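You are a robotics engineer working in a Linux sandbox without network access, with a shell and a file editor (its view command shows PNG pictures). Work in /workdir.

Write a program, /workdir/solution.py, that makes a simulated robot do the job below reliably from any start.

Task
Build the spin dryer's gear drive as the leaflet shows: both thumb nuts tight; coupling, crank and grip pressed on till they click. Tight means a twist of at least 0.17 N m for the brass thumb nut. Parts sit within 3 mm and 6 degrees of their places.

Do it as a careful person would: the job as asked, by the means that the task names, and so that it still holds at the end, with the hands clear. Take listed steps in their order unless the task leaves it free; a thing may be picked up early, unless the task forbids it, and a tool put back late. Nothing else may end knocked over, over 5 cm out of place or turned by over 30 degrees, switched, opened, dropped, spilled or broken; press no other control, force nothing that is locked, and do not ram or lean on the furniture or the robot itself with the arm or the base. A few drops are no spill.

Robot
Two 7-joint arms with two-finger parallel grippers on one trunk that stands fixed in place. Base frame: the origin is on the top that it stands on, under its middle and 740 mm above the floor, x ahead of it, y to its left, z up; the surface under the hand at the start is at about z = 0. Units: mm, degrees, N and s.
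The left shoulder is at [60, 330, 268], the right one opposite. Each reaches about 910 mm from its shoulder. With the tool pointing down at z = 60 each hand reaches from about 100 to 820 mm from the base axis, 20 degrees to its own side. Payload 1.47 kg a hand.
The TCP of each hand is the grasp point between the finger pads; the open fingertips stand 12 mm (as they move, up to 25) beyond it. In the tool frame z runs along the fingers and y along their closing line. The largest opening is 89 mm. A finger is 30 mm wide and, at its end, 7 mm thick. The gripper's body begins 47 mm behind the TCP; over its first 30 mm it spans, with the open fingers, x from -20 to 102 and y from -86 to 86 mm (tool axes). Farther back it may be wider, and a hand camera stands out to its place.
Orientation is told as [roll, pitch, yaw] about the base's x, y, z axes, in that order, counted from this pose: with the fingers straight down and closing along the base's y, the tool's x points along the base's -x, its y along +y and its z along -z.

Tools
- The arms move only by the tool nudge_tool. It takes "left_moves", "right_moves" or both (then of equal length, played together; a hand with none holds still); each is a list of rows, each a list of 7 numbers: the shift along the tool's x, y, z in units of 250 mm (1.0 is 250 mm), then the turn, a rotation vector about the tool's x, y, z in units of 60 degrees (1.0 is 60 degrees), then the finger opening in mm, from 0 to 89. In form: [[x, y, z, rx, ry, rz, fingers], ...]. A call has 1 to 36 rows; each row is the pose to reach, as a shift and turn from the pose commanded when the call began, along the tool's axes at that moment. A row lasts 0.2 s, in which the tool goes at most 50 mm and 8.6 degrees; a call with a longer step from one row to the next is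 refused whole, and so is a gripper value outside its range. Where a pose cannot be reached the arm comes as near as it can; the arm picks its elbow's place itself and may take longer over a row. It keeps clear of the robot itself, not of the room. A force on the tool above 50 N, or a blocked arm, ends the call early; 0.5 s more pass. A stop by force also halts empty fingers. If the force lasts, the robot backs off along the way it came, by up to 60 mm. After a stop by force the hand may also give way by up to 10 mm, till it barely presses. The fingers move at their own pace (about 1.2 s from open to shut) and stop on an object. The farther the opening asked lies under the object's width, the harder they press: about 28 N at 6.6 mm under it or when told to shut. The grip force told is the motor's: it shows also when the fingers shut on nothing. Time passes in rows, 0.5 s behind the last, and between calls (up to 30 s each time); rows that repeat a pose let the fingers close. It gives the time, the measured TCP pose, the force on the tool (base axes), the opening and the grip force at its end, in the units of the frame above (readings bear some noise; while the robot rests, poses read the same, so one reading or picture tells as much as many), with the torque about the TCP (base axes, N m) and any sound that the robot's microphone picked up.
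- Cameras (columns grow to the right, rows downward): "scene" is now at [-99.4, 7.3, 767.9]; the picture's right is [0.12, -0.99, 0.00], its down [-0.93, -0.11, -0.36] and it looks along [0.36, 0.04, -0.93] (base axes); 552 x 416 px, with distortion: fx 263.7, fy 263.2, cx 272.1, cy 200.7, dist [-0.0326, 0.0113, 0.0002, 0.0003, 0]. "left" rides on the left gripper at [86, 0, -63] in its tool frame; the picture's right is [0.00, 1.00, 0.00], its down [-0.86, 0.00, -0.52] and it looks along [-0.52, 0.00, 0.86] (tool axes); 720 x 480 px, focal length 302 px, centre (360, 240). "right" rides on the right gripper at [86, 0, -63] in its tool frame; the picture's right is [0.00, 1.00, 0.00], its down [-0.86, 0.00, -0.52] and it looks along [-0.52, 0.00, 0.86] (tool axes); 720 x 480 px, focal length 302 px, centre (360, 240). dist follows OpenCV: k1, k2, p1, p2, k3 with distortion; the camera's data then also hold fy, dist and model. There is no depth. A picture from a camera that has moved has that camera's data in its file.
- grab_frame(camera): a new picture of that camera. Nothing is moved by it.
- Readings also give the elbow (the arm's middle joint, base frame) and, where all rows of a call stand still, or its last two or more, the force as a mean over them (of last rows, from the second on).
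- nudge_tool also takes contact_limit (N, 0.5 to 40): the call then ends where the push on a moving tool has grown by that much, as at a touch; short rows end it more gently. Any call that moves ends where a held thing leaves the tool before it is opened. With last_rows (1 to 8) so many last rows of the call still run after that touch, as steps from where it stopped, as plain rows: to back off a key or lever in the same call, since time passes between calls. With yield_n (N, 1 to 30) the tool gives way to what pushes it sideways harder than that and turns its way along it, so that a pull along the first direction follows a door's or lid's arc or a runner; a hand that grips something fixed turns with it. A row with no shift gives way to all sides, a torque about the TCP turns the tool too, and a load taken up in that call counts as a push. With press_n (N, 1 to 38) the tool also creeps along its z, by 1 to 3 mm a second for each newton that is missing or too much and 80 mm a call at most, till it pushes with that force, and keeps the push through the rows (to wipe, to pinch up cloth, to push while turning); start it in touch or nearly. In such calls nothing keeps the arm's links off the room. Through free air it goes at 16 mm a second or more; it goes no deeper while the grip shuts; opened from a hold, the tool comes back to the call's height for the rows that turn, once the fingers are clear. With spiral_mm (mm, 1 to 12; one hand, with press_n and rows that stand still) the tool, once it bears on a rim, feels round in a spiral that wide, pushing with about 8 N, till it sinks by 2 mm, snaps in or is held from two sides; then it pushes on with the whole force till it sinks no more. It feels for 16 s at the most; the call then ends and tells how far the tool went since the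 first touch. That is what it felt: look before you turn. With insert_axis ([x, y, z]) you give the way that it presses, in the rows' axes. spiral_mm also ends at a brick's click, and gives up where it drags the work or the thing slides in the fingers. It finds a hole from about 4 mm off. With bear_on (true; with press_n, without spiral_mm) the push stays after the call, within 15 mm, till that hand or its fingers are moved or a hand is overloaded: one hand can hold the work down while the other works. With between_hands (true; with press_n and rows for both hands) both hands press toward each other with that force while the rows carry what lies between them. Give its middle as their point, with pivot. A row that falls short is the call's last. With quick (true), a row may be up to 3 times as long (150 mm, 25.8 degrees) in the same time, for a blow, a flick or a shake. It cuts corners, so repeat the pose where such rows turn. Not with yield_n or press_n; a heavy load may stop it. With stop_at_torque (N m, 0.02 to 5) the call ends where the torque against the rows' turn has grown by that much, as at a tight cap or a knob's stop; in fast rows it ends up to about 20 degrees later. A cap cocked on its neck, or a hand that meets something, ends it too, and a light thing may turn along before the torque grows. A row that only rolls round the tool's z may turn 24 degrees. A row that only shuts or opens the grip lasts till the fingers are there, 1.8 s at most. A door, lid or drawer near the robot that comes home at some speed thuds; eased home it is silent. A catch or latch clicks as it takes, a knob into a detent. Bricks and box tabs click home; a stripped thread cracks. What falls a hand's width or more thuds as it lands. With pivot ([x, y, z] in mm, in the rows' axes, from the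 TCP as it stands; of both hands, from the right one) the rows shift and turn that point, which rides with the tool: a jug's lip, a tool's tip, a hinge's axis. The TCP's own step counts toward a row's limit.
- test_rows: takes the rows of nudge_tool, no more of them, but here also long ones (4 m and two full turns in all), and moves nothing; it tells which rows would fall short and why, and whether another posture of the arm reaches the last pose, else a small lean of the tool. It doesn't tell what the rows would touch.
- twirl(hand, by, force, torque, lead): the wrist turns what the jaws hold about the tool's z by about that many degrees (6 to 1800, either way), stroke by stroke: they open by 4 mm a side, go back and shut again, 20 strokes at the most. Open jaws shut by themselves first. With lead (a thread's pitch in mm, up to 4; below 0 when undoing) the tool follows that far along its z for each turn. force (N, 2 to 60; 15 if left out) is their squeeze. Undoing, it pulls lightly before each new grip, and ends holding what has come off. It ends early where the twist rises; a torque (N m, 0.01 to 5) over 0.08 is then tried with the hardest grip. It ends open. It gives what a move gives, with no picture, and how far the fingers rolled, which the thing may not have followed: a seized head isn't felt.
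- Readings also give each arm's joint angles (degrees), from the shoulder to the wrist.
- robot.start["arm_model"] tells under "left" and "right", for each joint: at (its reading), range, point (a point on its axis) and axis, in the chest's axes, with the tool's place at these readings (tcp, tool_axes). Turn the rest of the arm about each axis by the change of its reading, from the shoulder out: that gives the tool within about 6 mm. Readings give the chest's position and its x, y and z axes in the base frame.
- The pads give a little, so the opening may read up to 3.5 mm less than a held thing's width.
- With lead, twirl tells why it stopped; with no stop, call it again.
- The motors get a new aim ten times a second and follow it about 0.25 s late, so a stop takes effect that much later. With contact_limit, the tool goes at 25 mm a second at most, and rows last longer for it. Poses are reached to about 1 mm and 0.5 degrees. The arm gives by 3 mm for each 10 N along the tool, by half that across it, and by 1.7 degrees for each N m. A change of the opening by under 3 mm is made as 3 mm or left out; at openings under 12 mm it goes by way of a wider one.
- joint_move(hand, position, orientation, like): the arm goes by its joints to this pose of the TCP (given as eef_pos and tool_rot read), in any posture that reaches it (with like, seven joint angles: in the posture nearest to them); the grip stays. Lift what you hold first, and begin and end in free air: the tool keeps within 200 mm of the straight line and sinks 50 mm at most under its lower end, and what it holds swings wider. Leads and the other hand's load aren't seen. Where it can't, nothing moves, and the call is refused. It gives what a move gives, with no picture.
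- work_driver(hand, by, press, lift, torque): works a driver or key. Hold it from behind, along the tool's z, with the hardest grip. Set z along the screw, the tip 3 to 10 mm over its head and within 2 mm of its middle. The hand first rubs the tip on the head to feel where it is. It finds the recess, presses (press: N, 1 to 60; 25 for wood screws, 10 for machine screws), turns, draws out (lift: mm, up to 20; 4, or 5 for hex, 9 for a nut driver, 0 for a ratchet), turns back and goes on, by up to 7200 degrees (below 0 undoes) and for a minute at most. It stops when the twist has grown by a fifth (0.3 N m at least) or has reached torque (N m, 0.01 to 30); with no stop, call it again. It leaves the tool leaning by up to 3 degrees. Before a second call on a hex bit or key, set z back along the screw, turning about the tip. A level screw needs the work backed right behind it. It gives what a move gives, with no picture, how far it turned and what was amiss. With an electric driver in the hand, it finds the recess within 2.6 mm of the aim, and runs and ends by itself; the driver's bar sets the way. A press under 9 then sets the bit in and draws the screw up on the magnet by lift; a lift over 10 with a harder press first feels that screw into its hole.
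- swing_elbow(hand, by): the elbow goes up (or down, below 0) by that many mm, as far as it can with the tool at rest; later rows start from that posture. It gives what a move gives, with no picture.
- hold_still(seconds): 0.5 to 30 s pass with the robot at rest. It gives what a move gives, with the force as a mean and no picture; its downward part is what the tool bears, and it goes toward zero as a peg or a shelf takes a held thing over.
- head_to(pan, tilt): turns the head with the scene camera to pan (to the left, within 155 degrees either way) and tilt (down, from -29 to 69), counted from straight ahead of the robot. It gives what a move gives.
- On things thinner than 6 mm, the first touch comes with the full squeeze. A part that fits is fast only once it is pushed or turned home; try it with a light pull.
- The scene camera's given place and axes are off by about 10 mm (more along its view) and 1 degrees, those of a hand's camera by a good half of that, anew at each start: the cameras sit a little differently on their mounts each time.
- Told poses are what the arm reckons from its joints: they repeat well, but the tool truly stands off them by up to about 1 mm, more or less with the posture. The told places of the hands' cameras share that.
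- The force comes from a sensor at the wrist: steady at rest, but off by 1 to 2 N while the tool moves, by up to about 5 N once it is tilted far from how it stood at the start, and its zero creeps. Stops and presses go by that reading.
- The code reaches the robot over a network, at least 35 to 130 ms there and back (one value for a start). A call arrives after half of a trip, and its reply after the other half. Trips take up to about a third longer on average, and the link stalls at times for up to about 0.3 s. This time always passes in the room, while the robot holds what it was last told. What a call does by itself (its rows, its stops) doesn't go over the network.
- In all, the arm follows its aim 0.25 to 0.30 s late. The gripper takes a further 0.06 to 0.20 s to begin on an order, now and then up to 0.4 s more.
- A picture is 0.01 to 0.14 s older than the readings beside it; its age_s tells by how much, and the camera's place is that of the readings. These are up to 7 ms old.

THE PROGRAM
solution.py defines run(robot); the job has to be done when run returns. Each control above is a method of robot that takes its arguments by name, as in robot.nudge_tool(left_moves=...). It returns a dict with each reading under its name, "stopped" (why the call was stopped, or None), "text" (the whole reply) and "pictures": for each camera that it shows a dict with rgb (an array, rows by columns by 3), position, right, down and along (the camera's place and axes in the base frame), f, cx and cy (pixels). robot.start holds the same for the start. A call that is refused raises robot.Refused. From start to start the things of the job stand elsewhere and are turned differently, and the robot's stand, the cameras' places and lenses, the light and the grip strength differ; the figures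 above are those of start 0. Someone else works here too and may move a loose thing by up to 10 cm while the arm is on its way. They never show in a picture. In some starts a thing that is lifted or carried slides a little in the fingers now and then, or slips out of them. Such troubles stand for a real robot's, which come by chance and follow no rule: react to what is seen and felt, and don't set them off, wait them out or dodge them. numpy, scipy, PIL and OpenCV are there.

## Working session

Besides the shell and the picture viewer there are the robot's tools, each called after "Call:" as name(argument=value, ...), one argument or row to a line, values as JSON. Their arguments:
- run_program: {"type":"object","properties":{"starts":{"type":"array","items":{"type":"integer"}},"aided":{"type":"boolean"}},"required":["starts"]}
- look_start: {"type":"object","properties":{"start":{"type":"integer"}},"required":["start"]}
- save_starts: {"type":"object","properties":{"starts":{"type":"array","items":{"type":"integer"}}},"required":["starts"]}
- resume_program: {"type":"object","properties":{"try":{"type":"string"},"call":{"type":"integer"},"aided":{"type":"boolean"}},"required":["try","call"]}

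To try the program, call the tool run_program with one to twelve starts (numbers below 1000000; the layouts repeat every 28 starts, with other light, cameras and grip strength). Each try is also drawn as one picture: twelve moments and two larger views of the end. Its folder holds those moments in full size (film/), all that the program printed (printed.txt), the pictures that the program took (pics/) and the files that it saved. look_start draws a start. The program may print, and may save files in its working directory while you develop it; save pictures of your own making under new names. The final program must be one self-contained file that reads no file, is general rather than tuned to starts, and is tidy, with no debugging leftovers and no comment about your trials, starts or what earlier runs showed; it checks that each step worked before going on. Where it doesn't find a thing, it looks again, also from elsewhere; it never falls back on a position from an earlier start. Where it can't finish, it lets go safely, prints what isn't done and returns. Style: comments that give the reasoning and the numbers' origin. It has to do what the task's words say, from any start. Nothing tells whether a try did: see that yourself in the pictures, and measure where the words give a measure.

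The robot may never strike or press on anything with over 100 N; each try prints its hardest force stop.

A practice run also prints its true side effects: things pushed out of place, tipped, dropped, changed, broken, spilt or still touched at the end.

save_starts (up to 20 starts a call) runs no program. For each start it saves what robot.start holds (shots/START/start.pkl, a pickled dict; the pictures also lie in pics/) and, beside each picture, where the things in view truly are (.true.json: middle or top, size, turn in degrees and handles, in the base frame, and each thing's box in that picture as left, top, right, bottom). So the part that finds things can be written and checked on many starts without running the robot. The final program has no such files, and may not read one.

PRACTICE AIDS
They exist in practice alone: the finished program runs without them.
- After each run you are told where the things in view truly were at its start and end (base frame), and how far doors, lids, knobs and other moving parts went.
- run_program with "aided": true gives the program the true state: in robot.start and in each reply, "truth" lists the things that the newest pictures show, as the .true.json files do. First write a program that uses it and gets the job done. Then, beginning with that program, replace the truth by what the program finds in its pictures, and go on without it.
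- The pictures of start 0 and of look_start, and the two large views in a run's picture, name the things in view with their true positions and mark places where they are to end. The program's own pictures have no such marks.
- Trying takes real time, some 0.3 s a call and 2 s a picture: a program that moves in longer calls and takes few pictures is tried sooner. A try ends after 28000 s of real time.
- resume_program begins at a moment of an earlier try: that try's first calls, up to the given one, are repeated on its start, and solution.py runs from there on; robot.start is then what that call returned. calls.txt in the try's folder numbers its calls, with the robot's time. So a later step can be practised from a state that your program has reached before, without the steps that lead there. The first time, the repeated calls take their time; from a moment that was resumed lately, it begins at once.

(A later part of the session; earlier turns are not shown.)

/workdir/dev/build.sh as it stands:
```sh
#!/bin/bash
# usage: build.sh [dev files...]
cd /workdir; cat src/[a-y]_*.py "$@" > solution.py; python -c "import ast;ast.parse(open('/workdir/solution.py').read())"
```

```bash
cd /workdir; ls runs/038_start123/pics | grep png | tail -60 | tr '\n' ' '; cat dev/m.py; tail -5 runs/038_start123/calls.txt
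```

```text
481_right.png 483_right.png 485_right.png 489_left.png 499_right.png 506_right.png 510_right.png 520_right.png 526_left.png 529_left.png 534_right.png 536_right.png 538_right.png 540_right.png 548_left.png 552_right.png 554_right.png 556_right.png 557_left.png 559_right.png 561_right.png 567_right.png 573_left.png 577_left.png 579_left.png 583_right.png 588_right.png 595_right.png 600_right.png 609_right.png 616_left.png 624_left.png 626_left.png 632_right.png 636_right.png 643_right.png 647_right.png 656_right.png 663_left.png 665_left.png 670_right.png 672_right.png 674_right.png 676_right.png 678_right.png 680_right.png 683_right.png 685_right.png 687_right.png 689_right.png 692_right.png 696_right.png 704_right.png 709_right.png 713_right.png 720_right.png 723_right.png 728_right.png 734_right.png 737_right.png # montage of the left halves (overlay) of saved pictures: m.py folder name...
import sys,glob,numpy as np,cv2
from PIL import Image
exec(open('/workdir/dev/draw.py').read().split('def tile')[1].join(['def tile','']))
f=glob.glob('/workdir/runs/'+sys.argv[1]+'*')[0]; ims=[]
for n in sys.argv[2:]:
    p=sorted(glob.glob(f'{f}/{n}*.png'))[0]; im=np.array(Image.open(p).convert('RGB'))
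    h,w=im.shape[:2]
    im=im[:,:w//2] if w>900 or (im[:,:w//2]==im[:,w-w//2:]).all(2).mean()>.5 else im[:h//2]
    s=min(1,520/max(im.shape[:2])); im=cv2.resize(im,None,fx=s,fy=s,interpolation=cv2.INTER_AREA).copy()
    cv2.putText(im,p.split('/')[-1][:-4],(3,14),0,.5,(255,255,0),1); ims.append(im)
tile(ims,'/workdir/dev/v.png')
680 1475.4 s nudge_tool
681 1478.6 s nudge_tool
682 1481.6 s nudge_tool
683 1482.7 s nudge_tool
684 1485.1 s nudge_tool
```

View /workdir/runs/038_start123/film.png

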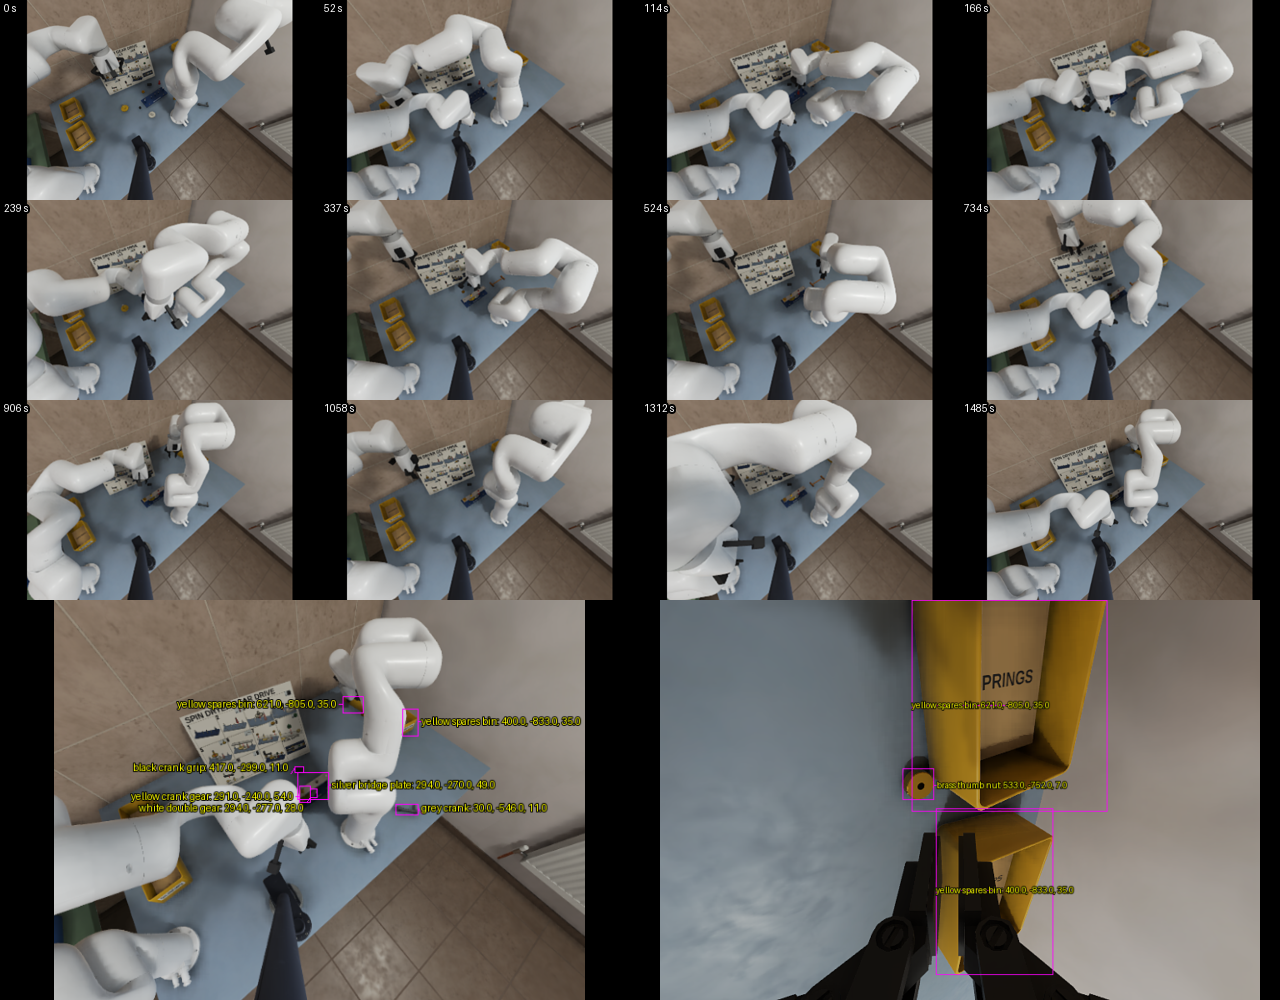

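```bash
cd /workdir && cat dev/x3.py dev/x_common.py | cut -c1-220; cat dev/tr.sh; dev/build.sh dev/x_common.py dev/x3.py; python dev/m.py 038_start123 pics/670 pics/683 pics/692 pics/696 pics/704 pics/709 pics/713 pics/720 pics/723 pics/728 pics/734 pics/737 2>&1 | tail -1; cat dev/pics.py
```

```text
import traceback
exec(open('/workdir/dev/draw.py').read())
def show(T): return 'None' if T is None else f'{T[:3,3].round(1)} y{heading(T[:,0]):.1f} t{tilt(T):.1f}'
N=[0]
def save(b,v,items,name,others=()):
    name=f'{b.robot.n:03d}_{name}'
    try: tile([draw(v,items,3,20,others=others),draw(v,items,3,20,others=others,dots=False)],name+'.png')
    except Exception as e: log('draw',e)
    pickle.dump(dict(rgb=v.rgb,pose=v.pose,tool=v.tool,side=[k for k,a in b.arms.items() if getattr(a,'view',None) is v][0] if any(getattr(a,'view',None) is v for a in b.arms.values()) else None,items=[T for _,T in items
def truth(b,part,T):
    if not b.robot.truth or T is None: return ''
    c=carry(T,part.body.middle)
    ts=[t for t in b.robot.truth if NAMES.get(t['name'])==part.key]
    if not ts: return 'TRUTH unseen'
    t=min(ts,key=lambda t:norm(np.array(t['centre'])-c))
    return f"TRUTH d{(c-np.array(t['centre'])).round(1)} y{t['yaw']} t{t['tilt']} z{t['foot_top_z']}"
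_look=Arm.look
def look(s,picture=None):
    s.view=_look(s,picture); return s.view
Arm.look=look
_print=print
def print(*a,**k):
    if 'file' in k: _print(*a,**k)
    else: _print('!!',*a,file=LOG,flush=True)
class Dev(Fitter):
    def find_again(s,view,part,first):
        T0=part.pose
        if part.placed: return super().find_again(view,part,first)
        try: super().find_again(view,part,first)
        finally:
            T=T0 if part.pose is None else part.pose; o=s.things([part])
            log('  seen',part.key,show(part.pose),'d',(T-T0)[:2,3].round(1),'m%.2f'%view.match(part.body,T,o),truth(s,part,T)); save(s,view,[(part.body,T)],part.key+'_seen',o)
    def take(s,arm,part,G,width,opening):
        log('TAKE',part.key,arm.side,G[:3,3].round(1),'lean %.0f'%(180-tilt(G)),'rate %.1f'%s.rate(arm.side,[part.pose@G],opening,[part])[0],'cpu %.0f'%time.process_time())
        super().take(arm,part,G,width,opening); h=arm.load[1]; T=arm.view.tool@h
        log('  held',h[:3,3].round(1),'m%.2f'%arm.view.match(part.body,T),truth(s,part,T)); save(s,arm.view,[(part.body,T)],part.key+'_shut')
    def regard_load(s,arm,view):
        part,h0=arm.load
        try: T=super().regard_load(arm,view)
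        except Trouble: save(s,view,[(part.body,view.tool@h0)],part.key+'_loadbad'); log(truth(s,part,view.tool@h0)); raise
        log('  load',arm.load[1][:3,3].round(1),turn_of(arm.load[1]@inv(h0)).round(1),'m%.2f'%view.match(part.body,T),truth(s,part,T)); save(s,view,[(part.body,T)],part.key+'_load'); return T
    def regard_base(s,view,hiding=()):
        super().regard_base(view,hiding); log('  base',show(s.base.pose),'m%.2f'%view.match(FITTINGS,s.base.pose,[*hiding,*s.things([s.base])]),' '.join(f'{p.key}:{s.mark_spin(p.key):.0f}({abs(p.votes):.2f})' for p in s.
    def regard_crank(s,view,hiding):
        super().regard_crank(view,hiding); c=s.part('crank'); log('  crank',show(inv(s.seat(c))@c.pose),'m%.2f'%view.match(c.body,c.pose,hiding)); save(s,view,[(c.body,c.pose)],'crank_on',hiding)
    def mount(s,arm,spin):
        part=arm.load[0]; log('MOUNT',part.key,'spin %.0f'%spin,'rate %.1f'%s.rate(arm.side,[s.seat(part)@turn(z=spin)@inv(arm.load[1])],arm.opening+8)[0]); super().mount(arm,spin)
    def insert(s,arm,z,slack):
        p=arm.pose; log('  insert to z %.1f'%z); super().insert(arm,z,slack); log('  gap %.1f'%(arm.pose[2,3]-z),'side',(arm.pose-p)[:2,3].round(1))
    def set_down(s,arm,side): log('SETDOWN',arm.load[0].key,side); super().set_down(arm,side)
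    def inspect(s,view,part):
        T0=part.pose
        try: return super().inspect(view,part)
        finally:
            T=T0 if part.pose is None else part.pose; o=s.things([part])
            log('  INSPECT',part.key,show(inv(s.seat(part))@T),'m%.2f'%view.match(part.body,T,o),truth(s,part,T)); save(s,view,[(part.body,T)],part.key+'_after',o)
    def screw(s,nut): log('SCREW'); super().screw(nut)
    def press(s,part): log('PRESS',part.key); super().press(part)
    def search(s,views=()):
        s.searches=getattr(s,'searches',0)+1
        if s.searches>CAP-5: raise RuntimeError('too many searches')
        log('SEARCH'); super().search(views); log('  found',' '.join(p.key+str(p.pose[:2,3].round())+('' if tilt(p.pose)<5 else 't%.0f'%tilt(p.pose)) for p in [s.base]+s.parts if p.pose is not None and not p.placed))
    def attempt(s,step,*a):
        r=super().attempt(step,*a); s.troubles=getattr(s,'troubles',0)+bool(r)
        if s.troubles>CAP: raise RuntimeError('too many troubles')
        return r
    def drag(s,part): log('DRAG',part.key); super().drag(part)
    def aim_crank(s): log('AIM'); super().aim_crank()
    def circle(s,place):
        log('CIRCLE',place.round()); views=super().circle(place); s.circ=(views,place,s.things()); return views
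_fs=free_sightings
def free_sightings(views,kind,near,others,on_top):
    t0=time.process_time(); res=_fs(views,kind,near,others,on_top); score,T=max(res,key=lambda o:o[0],default=(0,None)); b=BENCH[0]; part=b.part(kind)
    log('  FREE',kind,'%.2f'%score,show(T),'on base',show(None if T is None else inv(b.base.pose)@T),truth(b,part,T),'%.0fs'%(time.process_time()-t0))
    name=f'{b.robot.n:03d}_{kind}_free'
    pickle.dump(dict(views=[(cv2.imencode('.png',v.rgb)[1],v.pose,v.tool,v.f,v.centre,np.packbits(v.blind),np.packbits(v.top)) for v in views],kind=kind,near=near,on_top=on_top,T=T,truth=b.robot.truth,
        things=[(p.key,p.pose) for p in [b.base]+b.parts if p.pose is not None]+[('rest',U) for _,U in b.rest]),open(name+'.pkl','wb'))
    if T is not None: tile([draw(v,[(part.body,T)],2,40,others=others) for v in views],name+'.png')
    return res
BENCH=[]; CAP=14
def run(robot):
    robot=Spy(robot); b=Dev(robot); BENCH.append(b)
    try: b.build(); b.let_go()
    except Exception: _print('\n'.join(l for l in traceback.format_exc().split('\n') if '^^' not in l)[-500:])
    _print('done:',sum(p.done for p in b.parts),'troubles',getattr(b,'troubles',0),'cpu %.0f'%time.process_time())

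# ---- development only
import pickle,time,os
np.set_printoptions(precision=2,suppress=True,linewidth=170)
NAMES={'red pinion':'pinion','white double gear':'white','black spacer':'spacer','yellow crank gear':'yellow','silver bridge plate':'bridge','brass thumb nut':'nut','green coupling':'coupling','grey crank':'crank','black
LOG=open('log.txt','w')
def log(*a): print(*a,file=LOG,flush=True)
def _pack(r):
    r=dict(r); r['pictures']={k:{**p,'rgb':cv2.imencode('.png',p['rgb'],[cv2.IMWRITE_PNG_COMPRESSION,1])[1]} for k,p in (r.get('pictures') or {}).items()}; return r
def _unpack(r):
    if isinstance(r,str): return r
    r=dict(r); r['pictures']={k:{**p,'rgb':cv2.imdecode(p['rgb'],1)} for k,p in r['pictures'].items()}; return r
def tape(folder):
    out=[]
    with open(folder+'/tape.pkl','rb') as f:
        while True:
            try: out.append(pickle.load(f))
            except EOFError: return out
class Spy:
    """Logs and records calls; with /workdir/dev/resume.txt ('folder call') the first calls come from that try's tape."""
    def __init__(s,r,old=None):
        s.r=r; s.Refused=r.Refused; s.n=0; s.old=old or []; s.out=open('tape.pkl','wb')
        if old is None and 'arm_model' not in r.start or old is None and r.start['time_s']>0:
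            folder,n=open('/workdir/dev/resume.txt').read().split(); s.old=tape('/workdir/runs/'+folder)[:int(n)+1]
        s.start=_unpack(s.old[0][1]) if s.old else r.start
        s.truth=s.start.get('truth'); pickle.dump(('start',_pack(s.start)),s.out)
    def __getattr__(s,name):
        def call(**kw):
            s.n+=1; f1=lambda v:' '.join('%g'%x for x in np.round(np.ravel(v),1)+0.)
            short=' '.join(f'{k[0]}{len(v)}[{f1(np.array(v[-1])*[250,250,250,60,60,60,1])}]' if k.endswith('_moves') else f'{k}={f1(v) if isinstance(v,list) else v}' for k,v in kw.items() if k not in('like','position','o
            if s.n<len(s.old):
                if s.old[s.n][0]!=name: log('TAPE MISMATCH',s.n,name,s.old[s.n][0]); raise SystemExit('tape mismatch')
                r=_unpack(s.old[s.n][1])
            else:
                try: r=getattr(s.r,name)(**kw)
                except s.Refused as x: r=str(x)
            pickle.dump((name,r if isinstance(r,str) else _pack(r)),s.out); s.out.flush()
            if isinstance(r,str): log('#%d'%s.n,name,short,kw.get('position'),kw.get('orientation'),'REFUSED',r); raise s.Refused(r)
            if r.get('truth'): s.truth=r['truth']
            h=kw.get('hand') or ('left' if 'left_moves' in kw else 'right')
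            if 'time_s' in r:
                extra=[l for l in r['text'].split('\n') if not l.startswith(('time_s','left_','right_','chest','head pan','left joints allow','right joints allow')) and l!=r['stopped']]
                st=(r['stopped'] or '').replace('the force on the tool changed by as much as was asked','touch').split('; the commanded pose')[0].replace('stopped in ','')
                log('#%d'%s.n,name[:5],short,'| t%.0f'%r['time_s'],f1(r[h+'_eef_pos']),'/',f1(r[h+'_tool_rot']),'F',f1(r[h+'_force']),'Tz',r[h+'_wrist_torque'][2],'w',r[h+'_grip_width'],r[h+'_grip_force'],('q '+f1(np.rou
            else: log('#%d'%s.n,name[:5],short,r['text'][:300] if name!='grab_frame' else '')
            return r
        return call
#!/bin/bash
# compact list of a try's troubles
for f in "$@"; do echo -n "== ${f##*/}: "; grep -n "^!!\|^FUMBLE\|^DRAG" $f/log.txt | grep -v "^[0-9]*:!! the held thing" | sed -E 's/!! (the )?//; s/FUMBLE ([a-z]*) ([a-z]*).*/\n F-\1-\2/; s/(red|double gear|black|crank gear|silver|plate|brass thumb|green|grey) //g; s/ out of the fingers//; s/is not where it was/gone/; s/lies otherwise than it seemed/otherwise/; s/; the commanded.*//; s/did not get there: stopped[^:]*:/stop/' | cut -c1-70 | tr '\n' ';' | sed 's/; F-/ F-/g'; echo; done
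# pics.py folder call... : the pictures of these calls, and the truth of some things
exec(open('/workdir/dev/replay.py').read())
tp=tape('/workdir/runs/'+sys.argv[1]); ims=[]
for n in sys.argv[3:]:
    r=_unpack(tp[int(n)][1]); (c,p),=r['pictures'].items(); ims.append(p['rgb'])
    print(n,[(t['centre'],t['yaw'],t['tilt'],t['foot_top_z']) for t in r.get('truth',[]) if sys.argv[2] in t['name']])
tile(ims,'dev/v.png',1450)
```

Call:
run_program(
  starts=[123,122,129,125],
  aided=true,
)

```text
start 123: the program ran to its end; ended at 915 s after 402 calls; force stops 0; side effects: none; picture: runs/039_start123/film.png
truly, at the start (base frame, mm): red pinion middle [382.0, -377.0, 28.0], turned -57.0 degrees; white double gear middle [175.0, -173.0, 16.0], turned -175.0 degrees; black spacer middle [273.0, -127.0, 7.0], turned -138.0 degrees; yellow crank gear middle [334.0, -28.0, 31.0], turned 134.0 degrees; silver bridge plate middle [316.0, -519.0, 18.0], turned -87.0 degrees; brass thumb nut middle [384.0, -218.0, 7.0], turned -153.0 degrees; brass thumb nut middle [190.0, -393.0, 7.0], turned 21.0 degrees; green coupling middle [205.0, -546.0, 8.0], turned 32.0 degrees; grey crank middle [30.0, -546.0, 11.0], turned 47.0 degrees; black crank grip middle [417.0, -299.0, 11.0], turned -118.0 degrees; gear drive leaflet middle [590.0, -194.0, 133.0], turned -95.0 degrees
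truly, at the end (base frame, mm): red pinion middle [297.0, -310.0, 40.0], turned 180.0 degrees; white double gear middle [294.0, -277.0, 28.0], turned 53.0 degrees; black spacer middle [291.0, -240.0, 17.0], turned 77.0 degrees; yellow crank gear middle [291.0, -239.0, 54.0], turned -81.0 degrees; silver bridge plate middle [294.0, -270.0, 48.0], turned -85.0 degrees; brass thumb nut middle [286.0, -182.0, 58.0], turned 62.0 degrees; brass thumb nut middle [300.0, -358.0, 58.0], turned 178.0 degrees; green coupling middle [297.0, -310.0, 68.0], turned 46.0 degrees; grey crank middle [288.0, -208.0, 92.0], turned -85.0 degrees; black crank grip middle [285.0, -176.0, 103.0], turned -143.0 degrees; yellow spares bin middle [517.0, 300.0, 35.0], turned -87.0 degrees; gear drive leaflet middle [590.0, -194.0, 133.0], turned -95.0 degrees; yellow spares bin middle [297.0, 292.0, 35.0], turned -82.0 degrees; bridge rest middle [317.0, -522.0, 7.0], turned -87.0 degrees
done: 10 troubles 3 cpu 101

start 122: the program ran to its end; ended at 1110 s after 506 calls; force stops 0; side effects: none; picture: runs/039_start122/film.png
truly, at the start (base frame, mm): red pinion middle [210.0, 269.0, 28.0], turned -87.0 degrees; white double gear middle [345.0, 128.0, 16.0], turned -82.0 degrees; black spacer middle [218.0, -164.0, 7.0], turned -145.0 degrees; yellow crank gear middle [202.0, 201.0, 31.0], turned 18.0 degrees; silver bridge plate middle [252.0, -290.0, 18.0], turned -96.0 degrees; brass thumb nut middle [391.0, -108.0, 7.0], turned 70.0 degrees; brass thumb nut middle [138.0, 116.0, 7.0], turned 87.0 degrees; green coupling middle [164.0, -370.0, 8.0], turned 168.0 degrees; grey crank middle [59.0, -114.0, 11.0], turned -26.0 degrees; black crank grip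 middle [152.0, 60.0, 11.0], turned -115.0 degrees; gear drive leaflet middle [545.0, -105.0, 133.0], turned -104.0 degrees; bridge rest middle [252.0, -292.0, 7.0], turned -96.0 degrees
truly, at the end (base frame, mm): white double gear middle [229.0, -20.0, 28.0], turned 163.0 degrees; yellow crank gear middle [234.0, 16.0, 54.0], turned -36.0 degrees; silver bridge plate middle [229.0, -14.0, 48.0], turned -98.0 degrees; brass thumb nut middle [242.0, 74.0, 58.0], turned -87.0 degrees; brass thumb nut middle [218.0, -100.0, 58.0], turned 142.0 degrees; green coupling middle [224.0, -53.0, 67.0], turned 129.0 degrees; grey crank middle [238.0, 47.0, 93.0], turned -97.0 degrees; black crank grip middle [243.0, 78.0, 105.0], turned -42.0 degrees; gear drive leaflet middle [545.0, -105.0, 133.0], turned -104.0 degrees; bridge rest middle [252.0, -293.0, 7.0], turned -95.0 degrees
done: 10 troubles 2 cpu 114

start 129: the program ran to its end; ended at 1046 s after 478 calls; force stops 0; side effects: none; picture: runs/039_start129/film.png
truly, at the start (base frame, mm): red pinion middle [357.0, -116.0, 28.0], turned 17.0 degrees; white double gear middle [177.0, -151.0, 16.0], turned -145.0 degrees; black spacer middle [212.0, -335.0, 7.0], turned -13.0 degrees; yellow crank gear middle [273.0, -136.0, 31.0], turned 157.0 degrees; silver bridge plate middle [330.0, -507.0, 18.0], turned -64.0 degrees; brass thumb nut middle [390.0, -350.0, 7.0], turned 32.0 degrees; brass thumb nut middle [202.0, -566.0, 7.0], turned -66.0 degrees; green coupling middle [165.0, -335.0, 8.0], turned -128.0 degrees; grey crank middle [295.0, -689.0, 11.0], turned -88.0 degrees; black crank grip middle [107.0, -524.0, 11.0], turned -3.0 degrees; yellow spares bin middle [317.0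, -881.0, 35.0], turned -99.0 degrees; gear drive leaflet middle [542.0, -366.0, 133.0], turned -93.0 degrees; yellow spares bin middle [385.0, 247.0, 35.0], turned -91.0 degrees
truly, at the end (base frame, mm): red pinion middle [293.0, -348.0, 40.0], turned -31.0 degrees; white double gear middle [296.0, -315.0, 28.0], turned 51.0 degrees; black spacer middle [298.0, -279.0, 17.0], turned -16.0 degrees; yellow crank gear middle [298.0, -279.0, 54.0], turned -172.0 degrees; silver bridge plate middle [296.0, -308.0, 48.0], turned -94.0 degrees; brass thumb nut middle [302.0, -221.0, 58.0], turned 56.0 degrees; green coupling middle [293.0, -348.0, 67.0], turned 177.0 degrees; grey crank middle [391.0, -817.0, 19.0], turned -25.0 degrees; black crank grip middle [107.0, -524.0, 11.0], turned -3.0 degrees; yellow spares bin middle [317.0, -882.0, 35.0], turned -99.0 degrees; yellow spares bin middle [538.0, -877.0, 35.0], turned -93.0 degrees; bridge rest middle [330.0, -509.0, 7.0], turned -63.0 degrees; gear drive leaflet middle [542.0, -366.0, 133.0], turned -93.0 degrees
ile "solution.py", line 2355, in run
    try: b.build(); b.let_go()
  File "solution.py", line 2198, in build
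    troubles.append(self.attempt(self.advance, part))
  File "solution.py", line 2336, in attempt
    r=super().attempt(step,*a); s.troubles=getattr(s,'troubles',0)+bool(r)
  File "solution.py", line 2183, in attempt
    self.attempt(self.leave, arm)
  File "solution.py", line 2337, in attempt
    if s.troubles>CAP: raise RuntimeError('too many troubles')
RuntimeError: too many troubles

done: 8 troubles 15 cpu 152

start 125: the program ran to its end; ended at 1458 s after 654 calls; force stops 0; side effects: none; picture: runs/039_start125/film.png
truly, at the start (base frame, mm): red pinion middle [250.0, -37.0, 28.0], turned -111.0 degrees; white double gear middle [161.0, -28.0, 16.0], turned 156.0 degrees; black spacer middle [202.0, -117.0, 7.0], turned -12.0 degrees; yellow crank gear middle [187.0, -208.0, 31.0], turned -95.0 degrees; silver bridge plate middle [339.0, -507.0, 18.0], turned -112.0 degrees; brass thumb nut middle [32.0, -461.0, 7.0], turned 59.0 degrees; brass thumb nut middle [212.0, -461.0, 7.0], turned -89.0 degrees; green coupling middle [207.0, -298.0, 8.0], turned -171.0 degrees; grey crank middle [472.0, -517.0, 11.0], turned -177.0 degrees; black crank grip middle [142.0, -394.0, 11.0], turned -167.0 degrees; gear drive leaflet middle [586.0, -150.0, 133.0], turned -83.0 degrees; yellow spares bin middle [577.0, 320.0, 35.0], turned -93.0 degrees
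truly, at the end (base frame, mm): white double gear middle [301.0, -233.0, 28.0], turned 123.0 degrees; yellow crank gear middle [302.0, -196.0, 54.0], turned -32.0 degrees; silver bridge plate middle [302.0, -226.0, 48.0], turned -91.0 degrees; brass thumb nut middle [303.0, -139.0, 58.0], turned 97.0 degrees; brass thumb nut middle [301.0, -315.0, 58.0], turned -95.0 degrees; green coupling middle [302.0, -267.0, 67.0], turned -158.0 degrees; grey crank middle [302.0, -164.0, 92.0], turned -90.0 degrees; black crank grip middle [302.0, -132.0, 103.0], turned -64.0 degrees; gear drive leaflet middle [586.0, -150.0, 133.0], turned -83.0 degrees; yellow spares bin middle [577.0, 320.0, 35.0], turned -93.0 degrees; yellow spares bin middle [357.0, 333.0, 35.0], turned -88.0 degrees; bridge rest middle [339.0, -509.0, 7.0], turned -113.0 degrees
done: 10 troubles 4 cpu 253
```

```bash
cd /workdir && dev/tr.sh runs/039_*; grep -n -v "^#" runs/039_start129/log.txt | awk -F: '$1>440' | cut -c1-210 | tail -70
```

```text
== 039_start122: 184:bridge won't go on;393:coupling gone;
== 039_start123: 45:right arm stop the held thing left the tool;46:pinion slipped;159:yellow gone;
== 039_start125: 398:coupling gone;566:DRAG grip;593:crank grip otherwise;618:DRAG grip;665:DRAG grip;695:crank grip otherwise;722:DRAG grip;739:there is no room to look from several sides;
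== 039_start129: 63:left arm stop the held thing left the tool;64:coupling slipped;88:right arm stop the held thing left the tool;89:pinion slipped;108:right hand stop the force on the tool changed by as much as was as;147:right hand stop the force on the tool changed by as much as was as;178:right hand stop the force on the tool changed by as much as was as;186:right hand stop the force on the tool changed by as much as was as;194:right hand stop the force on the tool changed by as much as was as;202:right hand stop the force on the tool changed by as much as was as;217:white slipped;315:right arm stop the held thing left the tool;316:yellow slipped;636:crank gone;661:right arm stop the held thing left the tool;662:crank slipped;
443:  base [ 295.9 -308.4   -0. ] y-93.9 t0.0 m0.55 pinion:2(0.24) white:-4(0.14) yellow:-19(1.01)
444:  INSPECT nut [0.3 0.1 5.7] y120.2 t0.0 m0.81 TRUTH d[-0.   0.1  0.1] y58.0 t0 z[58.0, 71.0]
447:  base [ 295.3 -308.3   -0. ] y-94.0 t0.0 m0.50 pinion:2(0.17) white:-4(0.10) yellow:-19(0.82)
448:  INSPECT nut [0.5 0.4 5.9] y120.0 t0.0 m0.72 TRUTH d[-0.2 -0.1  0.4] y58.0 t0 z[58.0, 71.0]
480:  base [ 297.1 -306.9   -0.2] y-93.9 t0.0 m0.65 pinion:2(0.23) white:-4(0.07) yellow:-19(0.99)
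481:  INSPECT nut [0.5 0.2 0. ] y120.1 t0.0 m0.71 TRUTH d[ 1.3  1.4 -0.6] y56.0 t0 z[52.0, 65.0]
482:TAKE nut right [ 0.   0.  28.4] lean 0 rate 11.4 cpu 128
487:  seen nut [ 201.8 -566.4    0. ] y0.8 t0.0 d [0.7 0.8] m0.88 TRUTH d[-0.2 -0.4 -0.5] y-66.0 t0 z[0.0, 13.0]
490:  seen nut [ 201.7 -566.3    0. ] y1.1 t0.0 d [-0.1  0.1] m0.77 TRUTH d[-0.3 -0.3 -0.5] y-66.0 t0 z[0.0, 13.0]
496:  held [ 0.4  0.1 28.6] m0.74 TRUTH d[ -0.2   0.7 -79.5] y-66.0 t0 z[80.0, 93.0]
497:MOUNT nut spin 30 rate 8.5
501:  load [ 0.4  0.  28.6] [-0. -0. -0.] m0.75 TRUTH d[-0.7  0.5 -0.4] y-131.0 t0 z[74.0, 87.0]
502:  base [ 296.4 -307.8   -0.1] y-94.1 t0.0 m0.71 pinion:2(0.16) white:-4(0.05) yellow:-19(0.69)
504:  insert to z 80.6
506:  gap 6.3 side [-0.1 -0.1]
510:  base [ 296.5 -307.5   -0. ] y-94.0 t0.0 m0.62 pinion:2(0.11) white:-4(0.03) yellow:-19(1.06)
511:  INSPECT nut [-0.1 -0.3  6.2] y29.8 t0.0 m0.72 TRUTH d[-0.   0.8  0.7] y-133.0 t0 z[58.0, 71.0]
512:SCREW
516:  base [ 296.5 -307.4   -0. ] y-94.0 t0.0 m0.61 pinion:2(0.08) white:-4(0.02) yellow:-19(0.95)
517:  INSPECT nut [-0.1 -0.4  6.3] y29.7 t0.0 m0.70 TRUTH d[-0.1  1.   0.8] y-133.0 t0 z[58.0, 71.0]
520:  base [ 296.8 -307.8   -0.1] y-94.1 t0.0 m0.66 pinion:2(0.06) white:-4(0.02) yellow:-19(0.66)
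521:  INSPECT nut [-0.1 -0.3  5.8] y29.6 t0.0 m0.76 TRUTH d[0.2 0.5 0.2] y-133.0 t0 z[58.0, 71.0]
553:  base [ 295.4 -308.1   -0.1] y-94.2 t0.0 m0.64 pinion:2(0.04) white:-4(0.01) yellow:-17(0.78)
554:  INSPECT nut [-0.7  0.2  0.7] y29.7 t0.0 m0.74 TRUTH d[-0.8  0.8  1.1] y-147.0 t0 z[52.0, 65.0]
555:CIRCLE [ 198. -225.  109.]
563:  FREE coupling 0.60 [ 329.9 -149.5   10.8] y-5.5 t87.8 on base [-160.8   22.7   10.9] y88.7 t87.8 TRUTH d[0.5 1.5 0.1] y178.0 t89 z[-5.0, 26.0] 4s
564:TAKE coupling right [  9.5 -16.   19.3] lean 67 rate 25.6 cpu 139
570:  seen coupling [ 329.4 -148.1   10.8] y-3.7 t87.8 d [-0.5  1.4] m0.62 TRUTH d[-0.3  2.9  0.1] y178.0 t89 z[-5.0, 26.0]
573:  seen coupling [ 329.4 -148.4   10.8] y-4.4 t87.8 d [ 0.  -0.3] m0.53 TRUTH d[-0.1  2.6  0.1] y178.0 t89 z[-5.0, 26.0]
579:  held [-10.6   0.   24.7] m0.48 TRUTH d[ -0.3 -11.6 -76.9] y177.0 t89 z[72.0, 103.0]
580:SETDOWN coupling right
585:  load [-10.3  -0.1  25.1] [-0.   1.9  0. ] m0.54 TRUTH d[-0.8  1.4  2.7] y61.0 t4 z[22.0, 40.0]
590:TAKE coupling right [ 0.   0.  28.5] lean 0 rate 16.4 cpu 143
597:  seen coupling [360.  -29.1   0. ] y179.0 t0.0 d [0.  0.9] m0.64 TRUTH d[0.  0.9 0. ] y62.0 t0 z[0.0, 16.0]
600:  seen coupling [359.3 -29.5   0. ] y-177.9 t0.0 d [-0.7 -0.4] m0.52 TRUTH d[-0.7  0.5  0. ] y62.0 t0 z[0.0, 16.0]
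606:  held [-0.   0.1 28. ] m0.45 TRUTH d[ -1.1   1.2 -80. ] y63.0 t0 z[80.0, 96.0]
607:MOUNT coupling spin 30 rate 13.0
612:  load [-0.   0.2 28.5] [-0.  0.  0.] m0.46 TRUTH d[-0.1  0.3 -0.4] y176.0 t0 z[80.0, 96.0]
613:  base [ 296.4 -307.7   -0.1] y-94.1 t0.0 m0.82 pinion:2(0.03) white:-4(0.01) yellow:-18(0.95)
615:  insert to z 87.4
617:  gap 6.4 side [ 0.8 -0.2]
627:TAKE crank right [ 59.9 -21.5  40.1] lean 55 rate 20.9 cpu 147
632:  seen crank [ 313.8 -717.4   12. ] y91.5 t90.0 d [-0.4  0.3] m0.59 TRUTH d[-0.6 -0.1 -0.5] y-88.0 t90 z[-4.0, 26.0]
635:  seen crank None d [0. 0.] m0.13 TRUTH d[-69.6 -28.1  -0.5] y-73.0 t90 z[-4.0, 26.0]
636:!! the grey crank is not where it was
639:SEARCH
643:  found base[ 296. -308.] crank[ 390. -684.]t90 grip[  88. -523.]t90
644:TAKE crank right [ 59.9 -20.2  42.2] lean 41 rate 17.5 cpu 150
648:  seen crank [ 392.  -682.5   12. ] y106.5 t90.0 d [1.7 1.3] m0.45 TRUTH d[ 1.9  0.8 -0.5] y-73.0 t90 z[-4.0, 26.0]
651:  seen crank [ 391.6 -682.5   12. ] y106.7 t90.0 d [-0.5  0.1] m0.51 TRUTH d[ 1.3  0.8 -0.5] y-73.0 t90 z[-4.0, 26.0]
657:  held [14.9 61.7 42.5] m0.57 TRUTH d[ 30.7   8.6 -66.5] y-74.0 t90 z[63.0, 92.0]
658:SETDOWN crank right
661:!! the right arm did not get there: stopped (right hand): the held thing left the tool; the commanded pose is now the measured one
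662:!! the grey crank slipped out of the fingers
```

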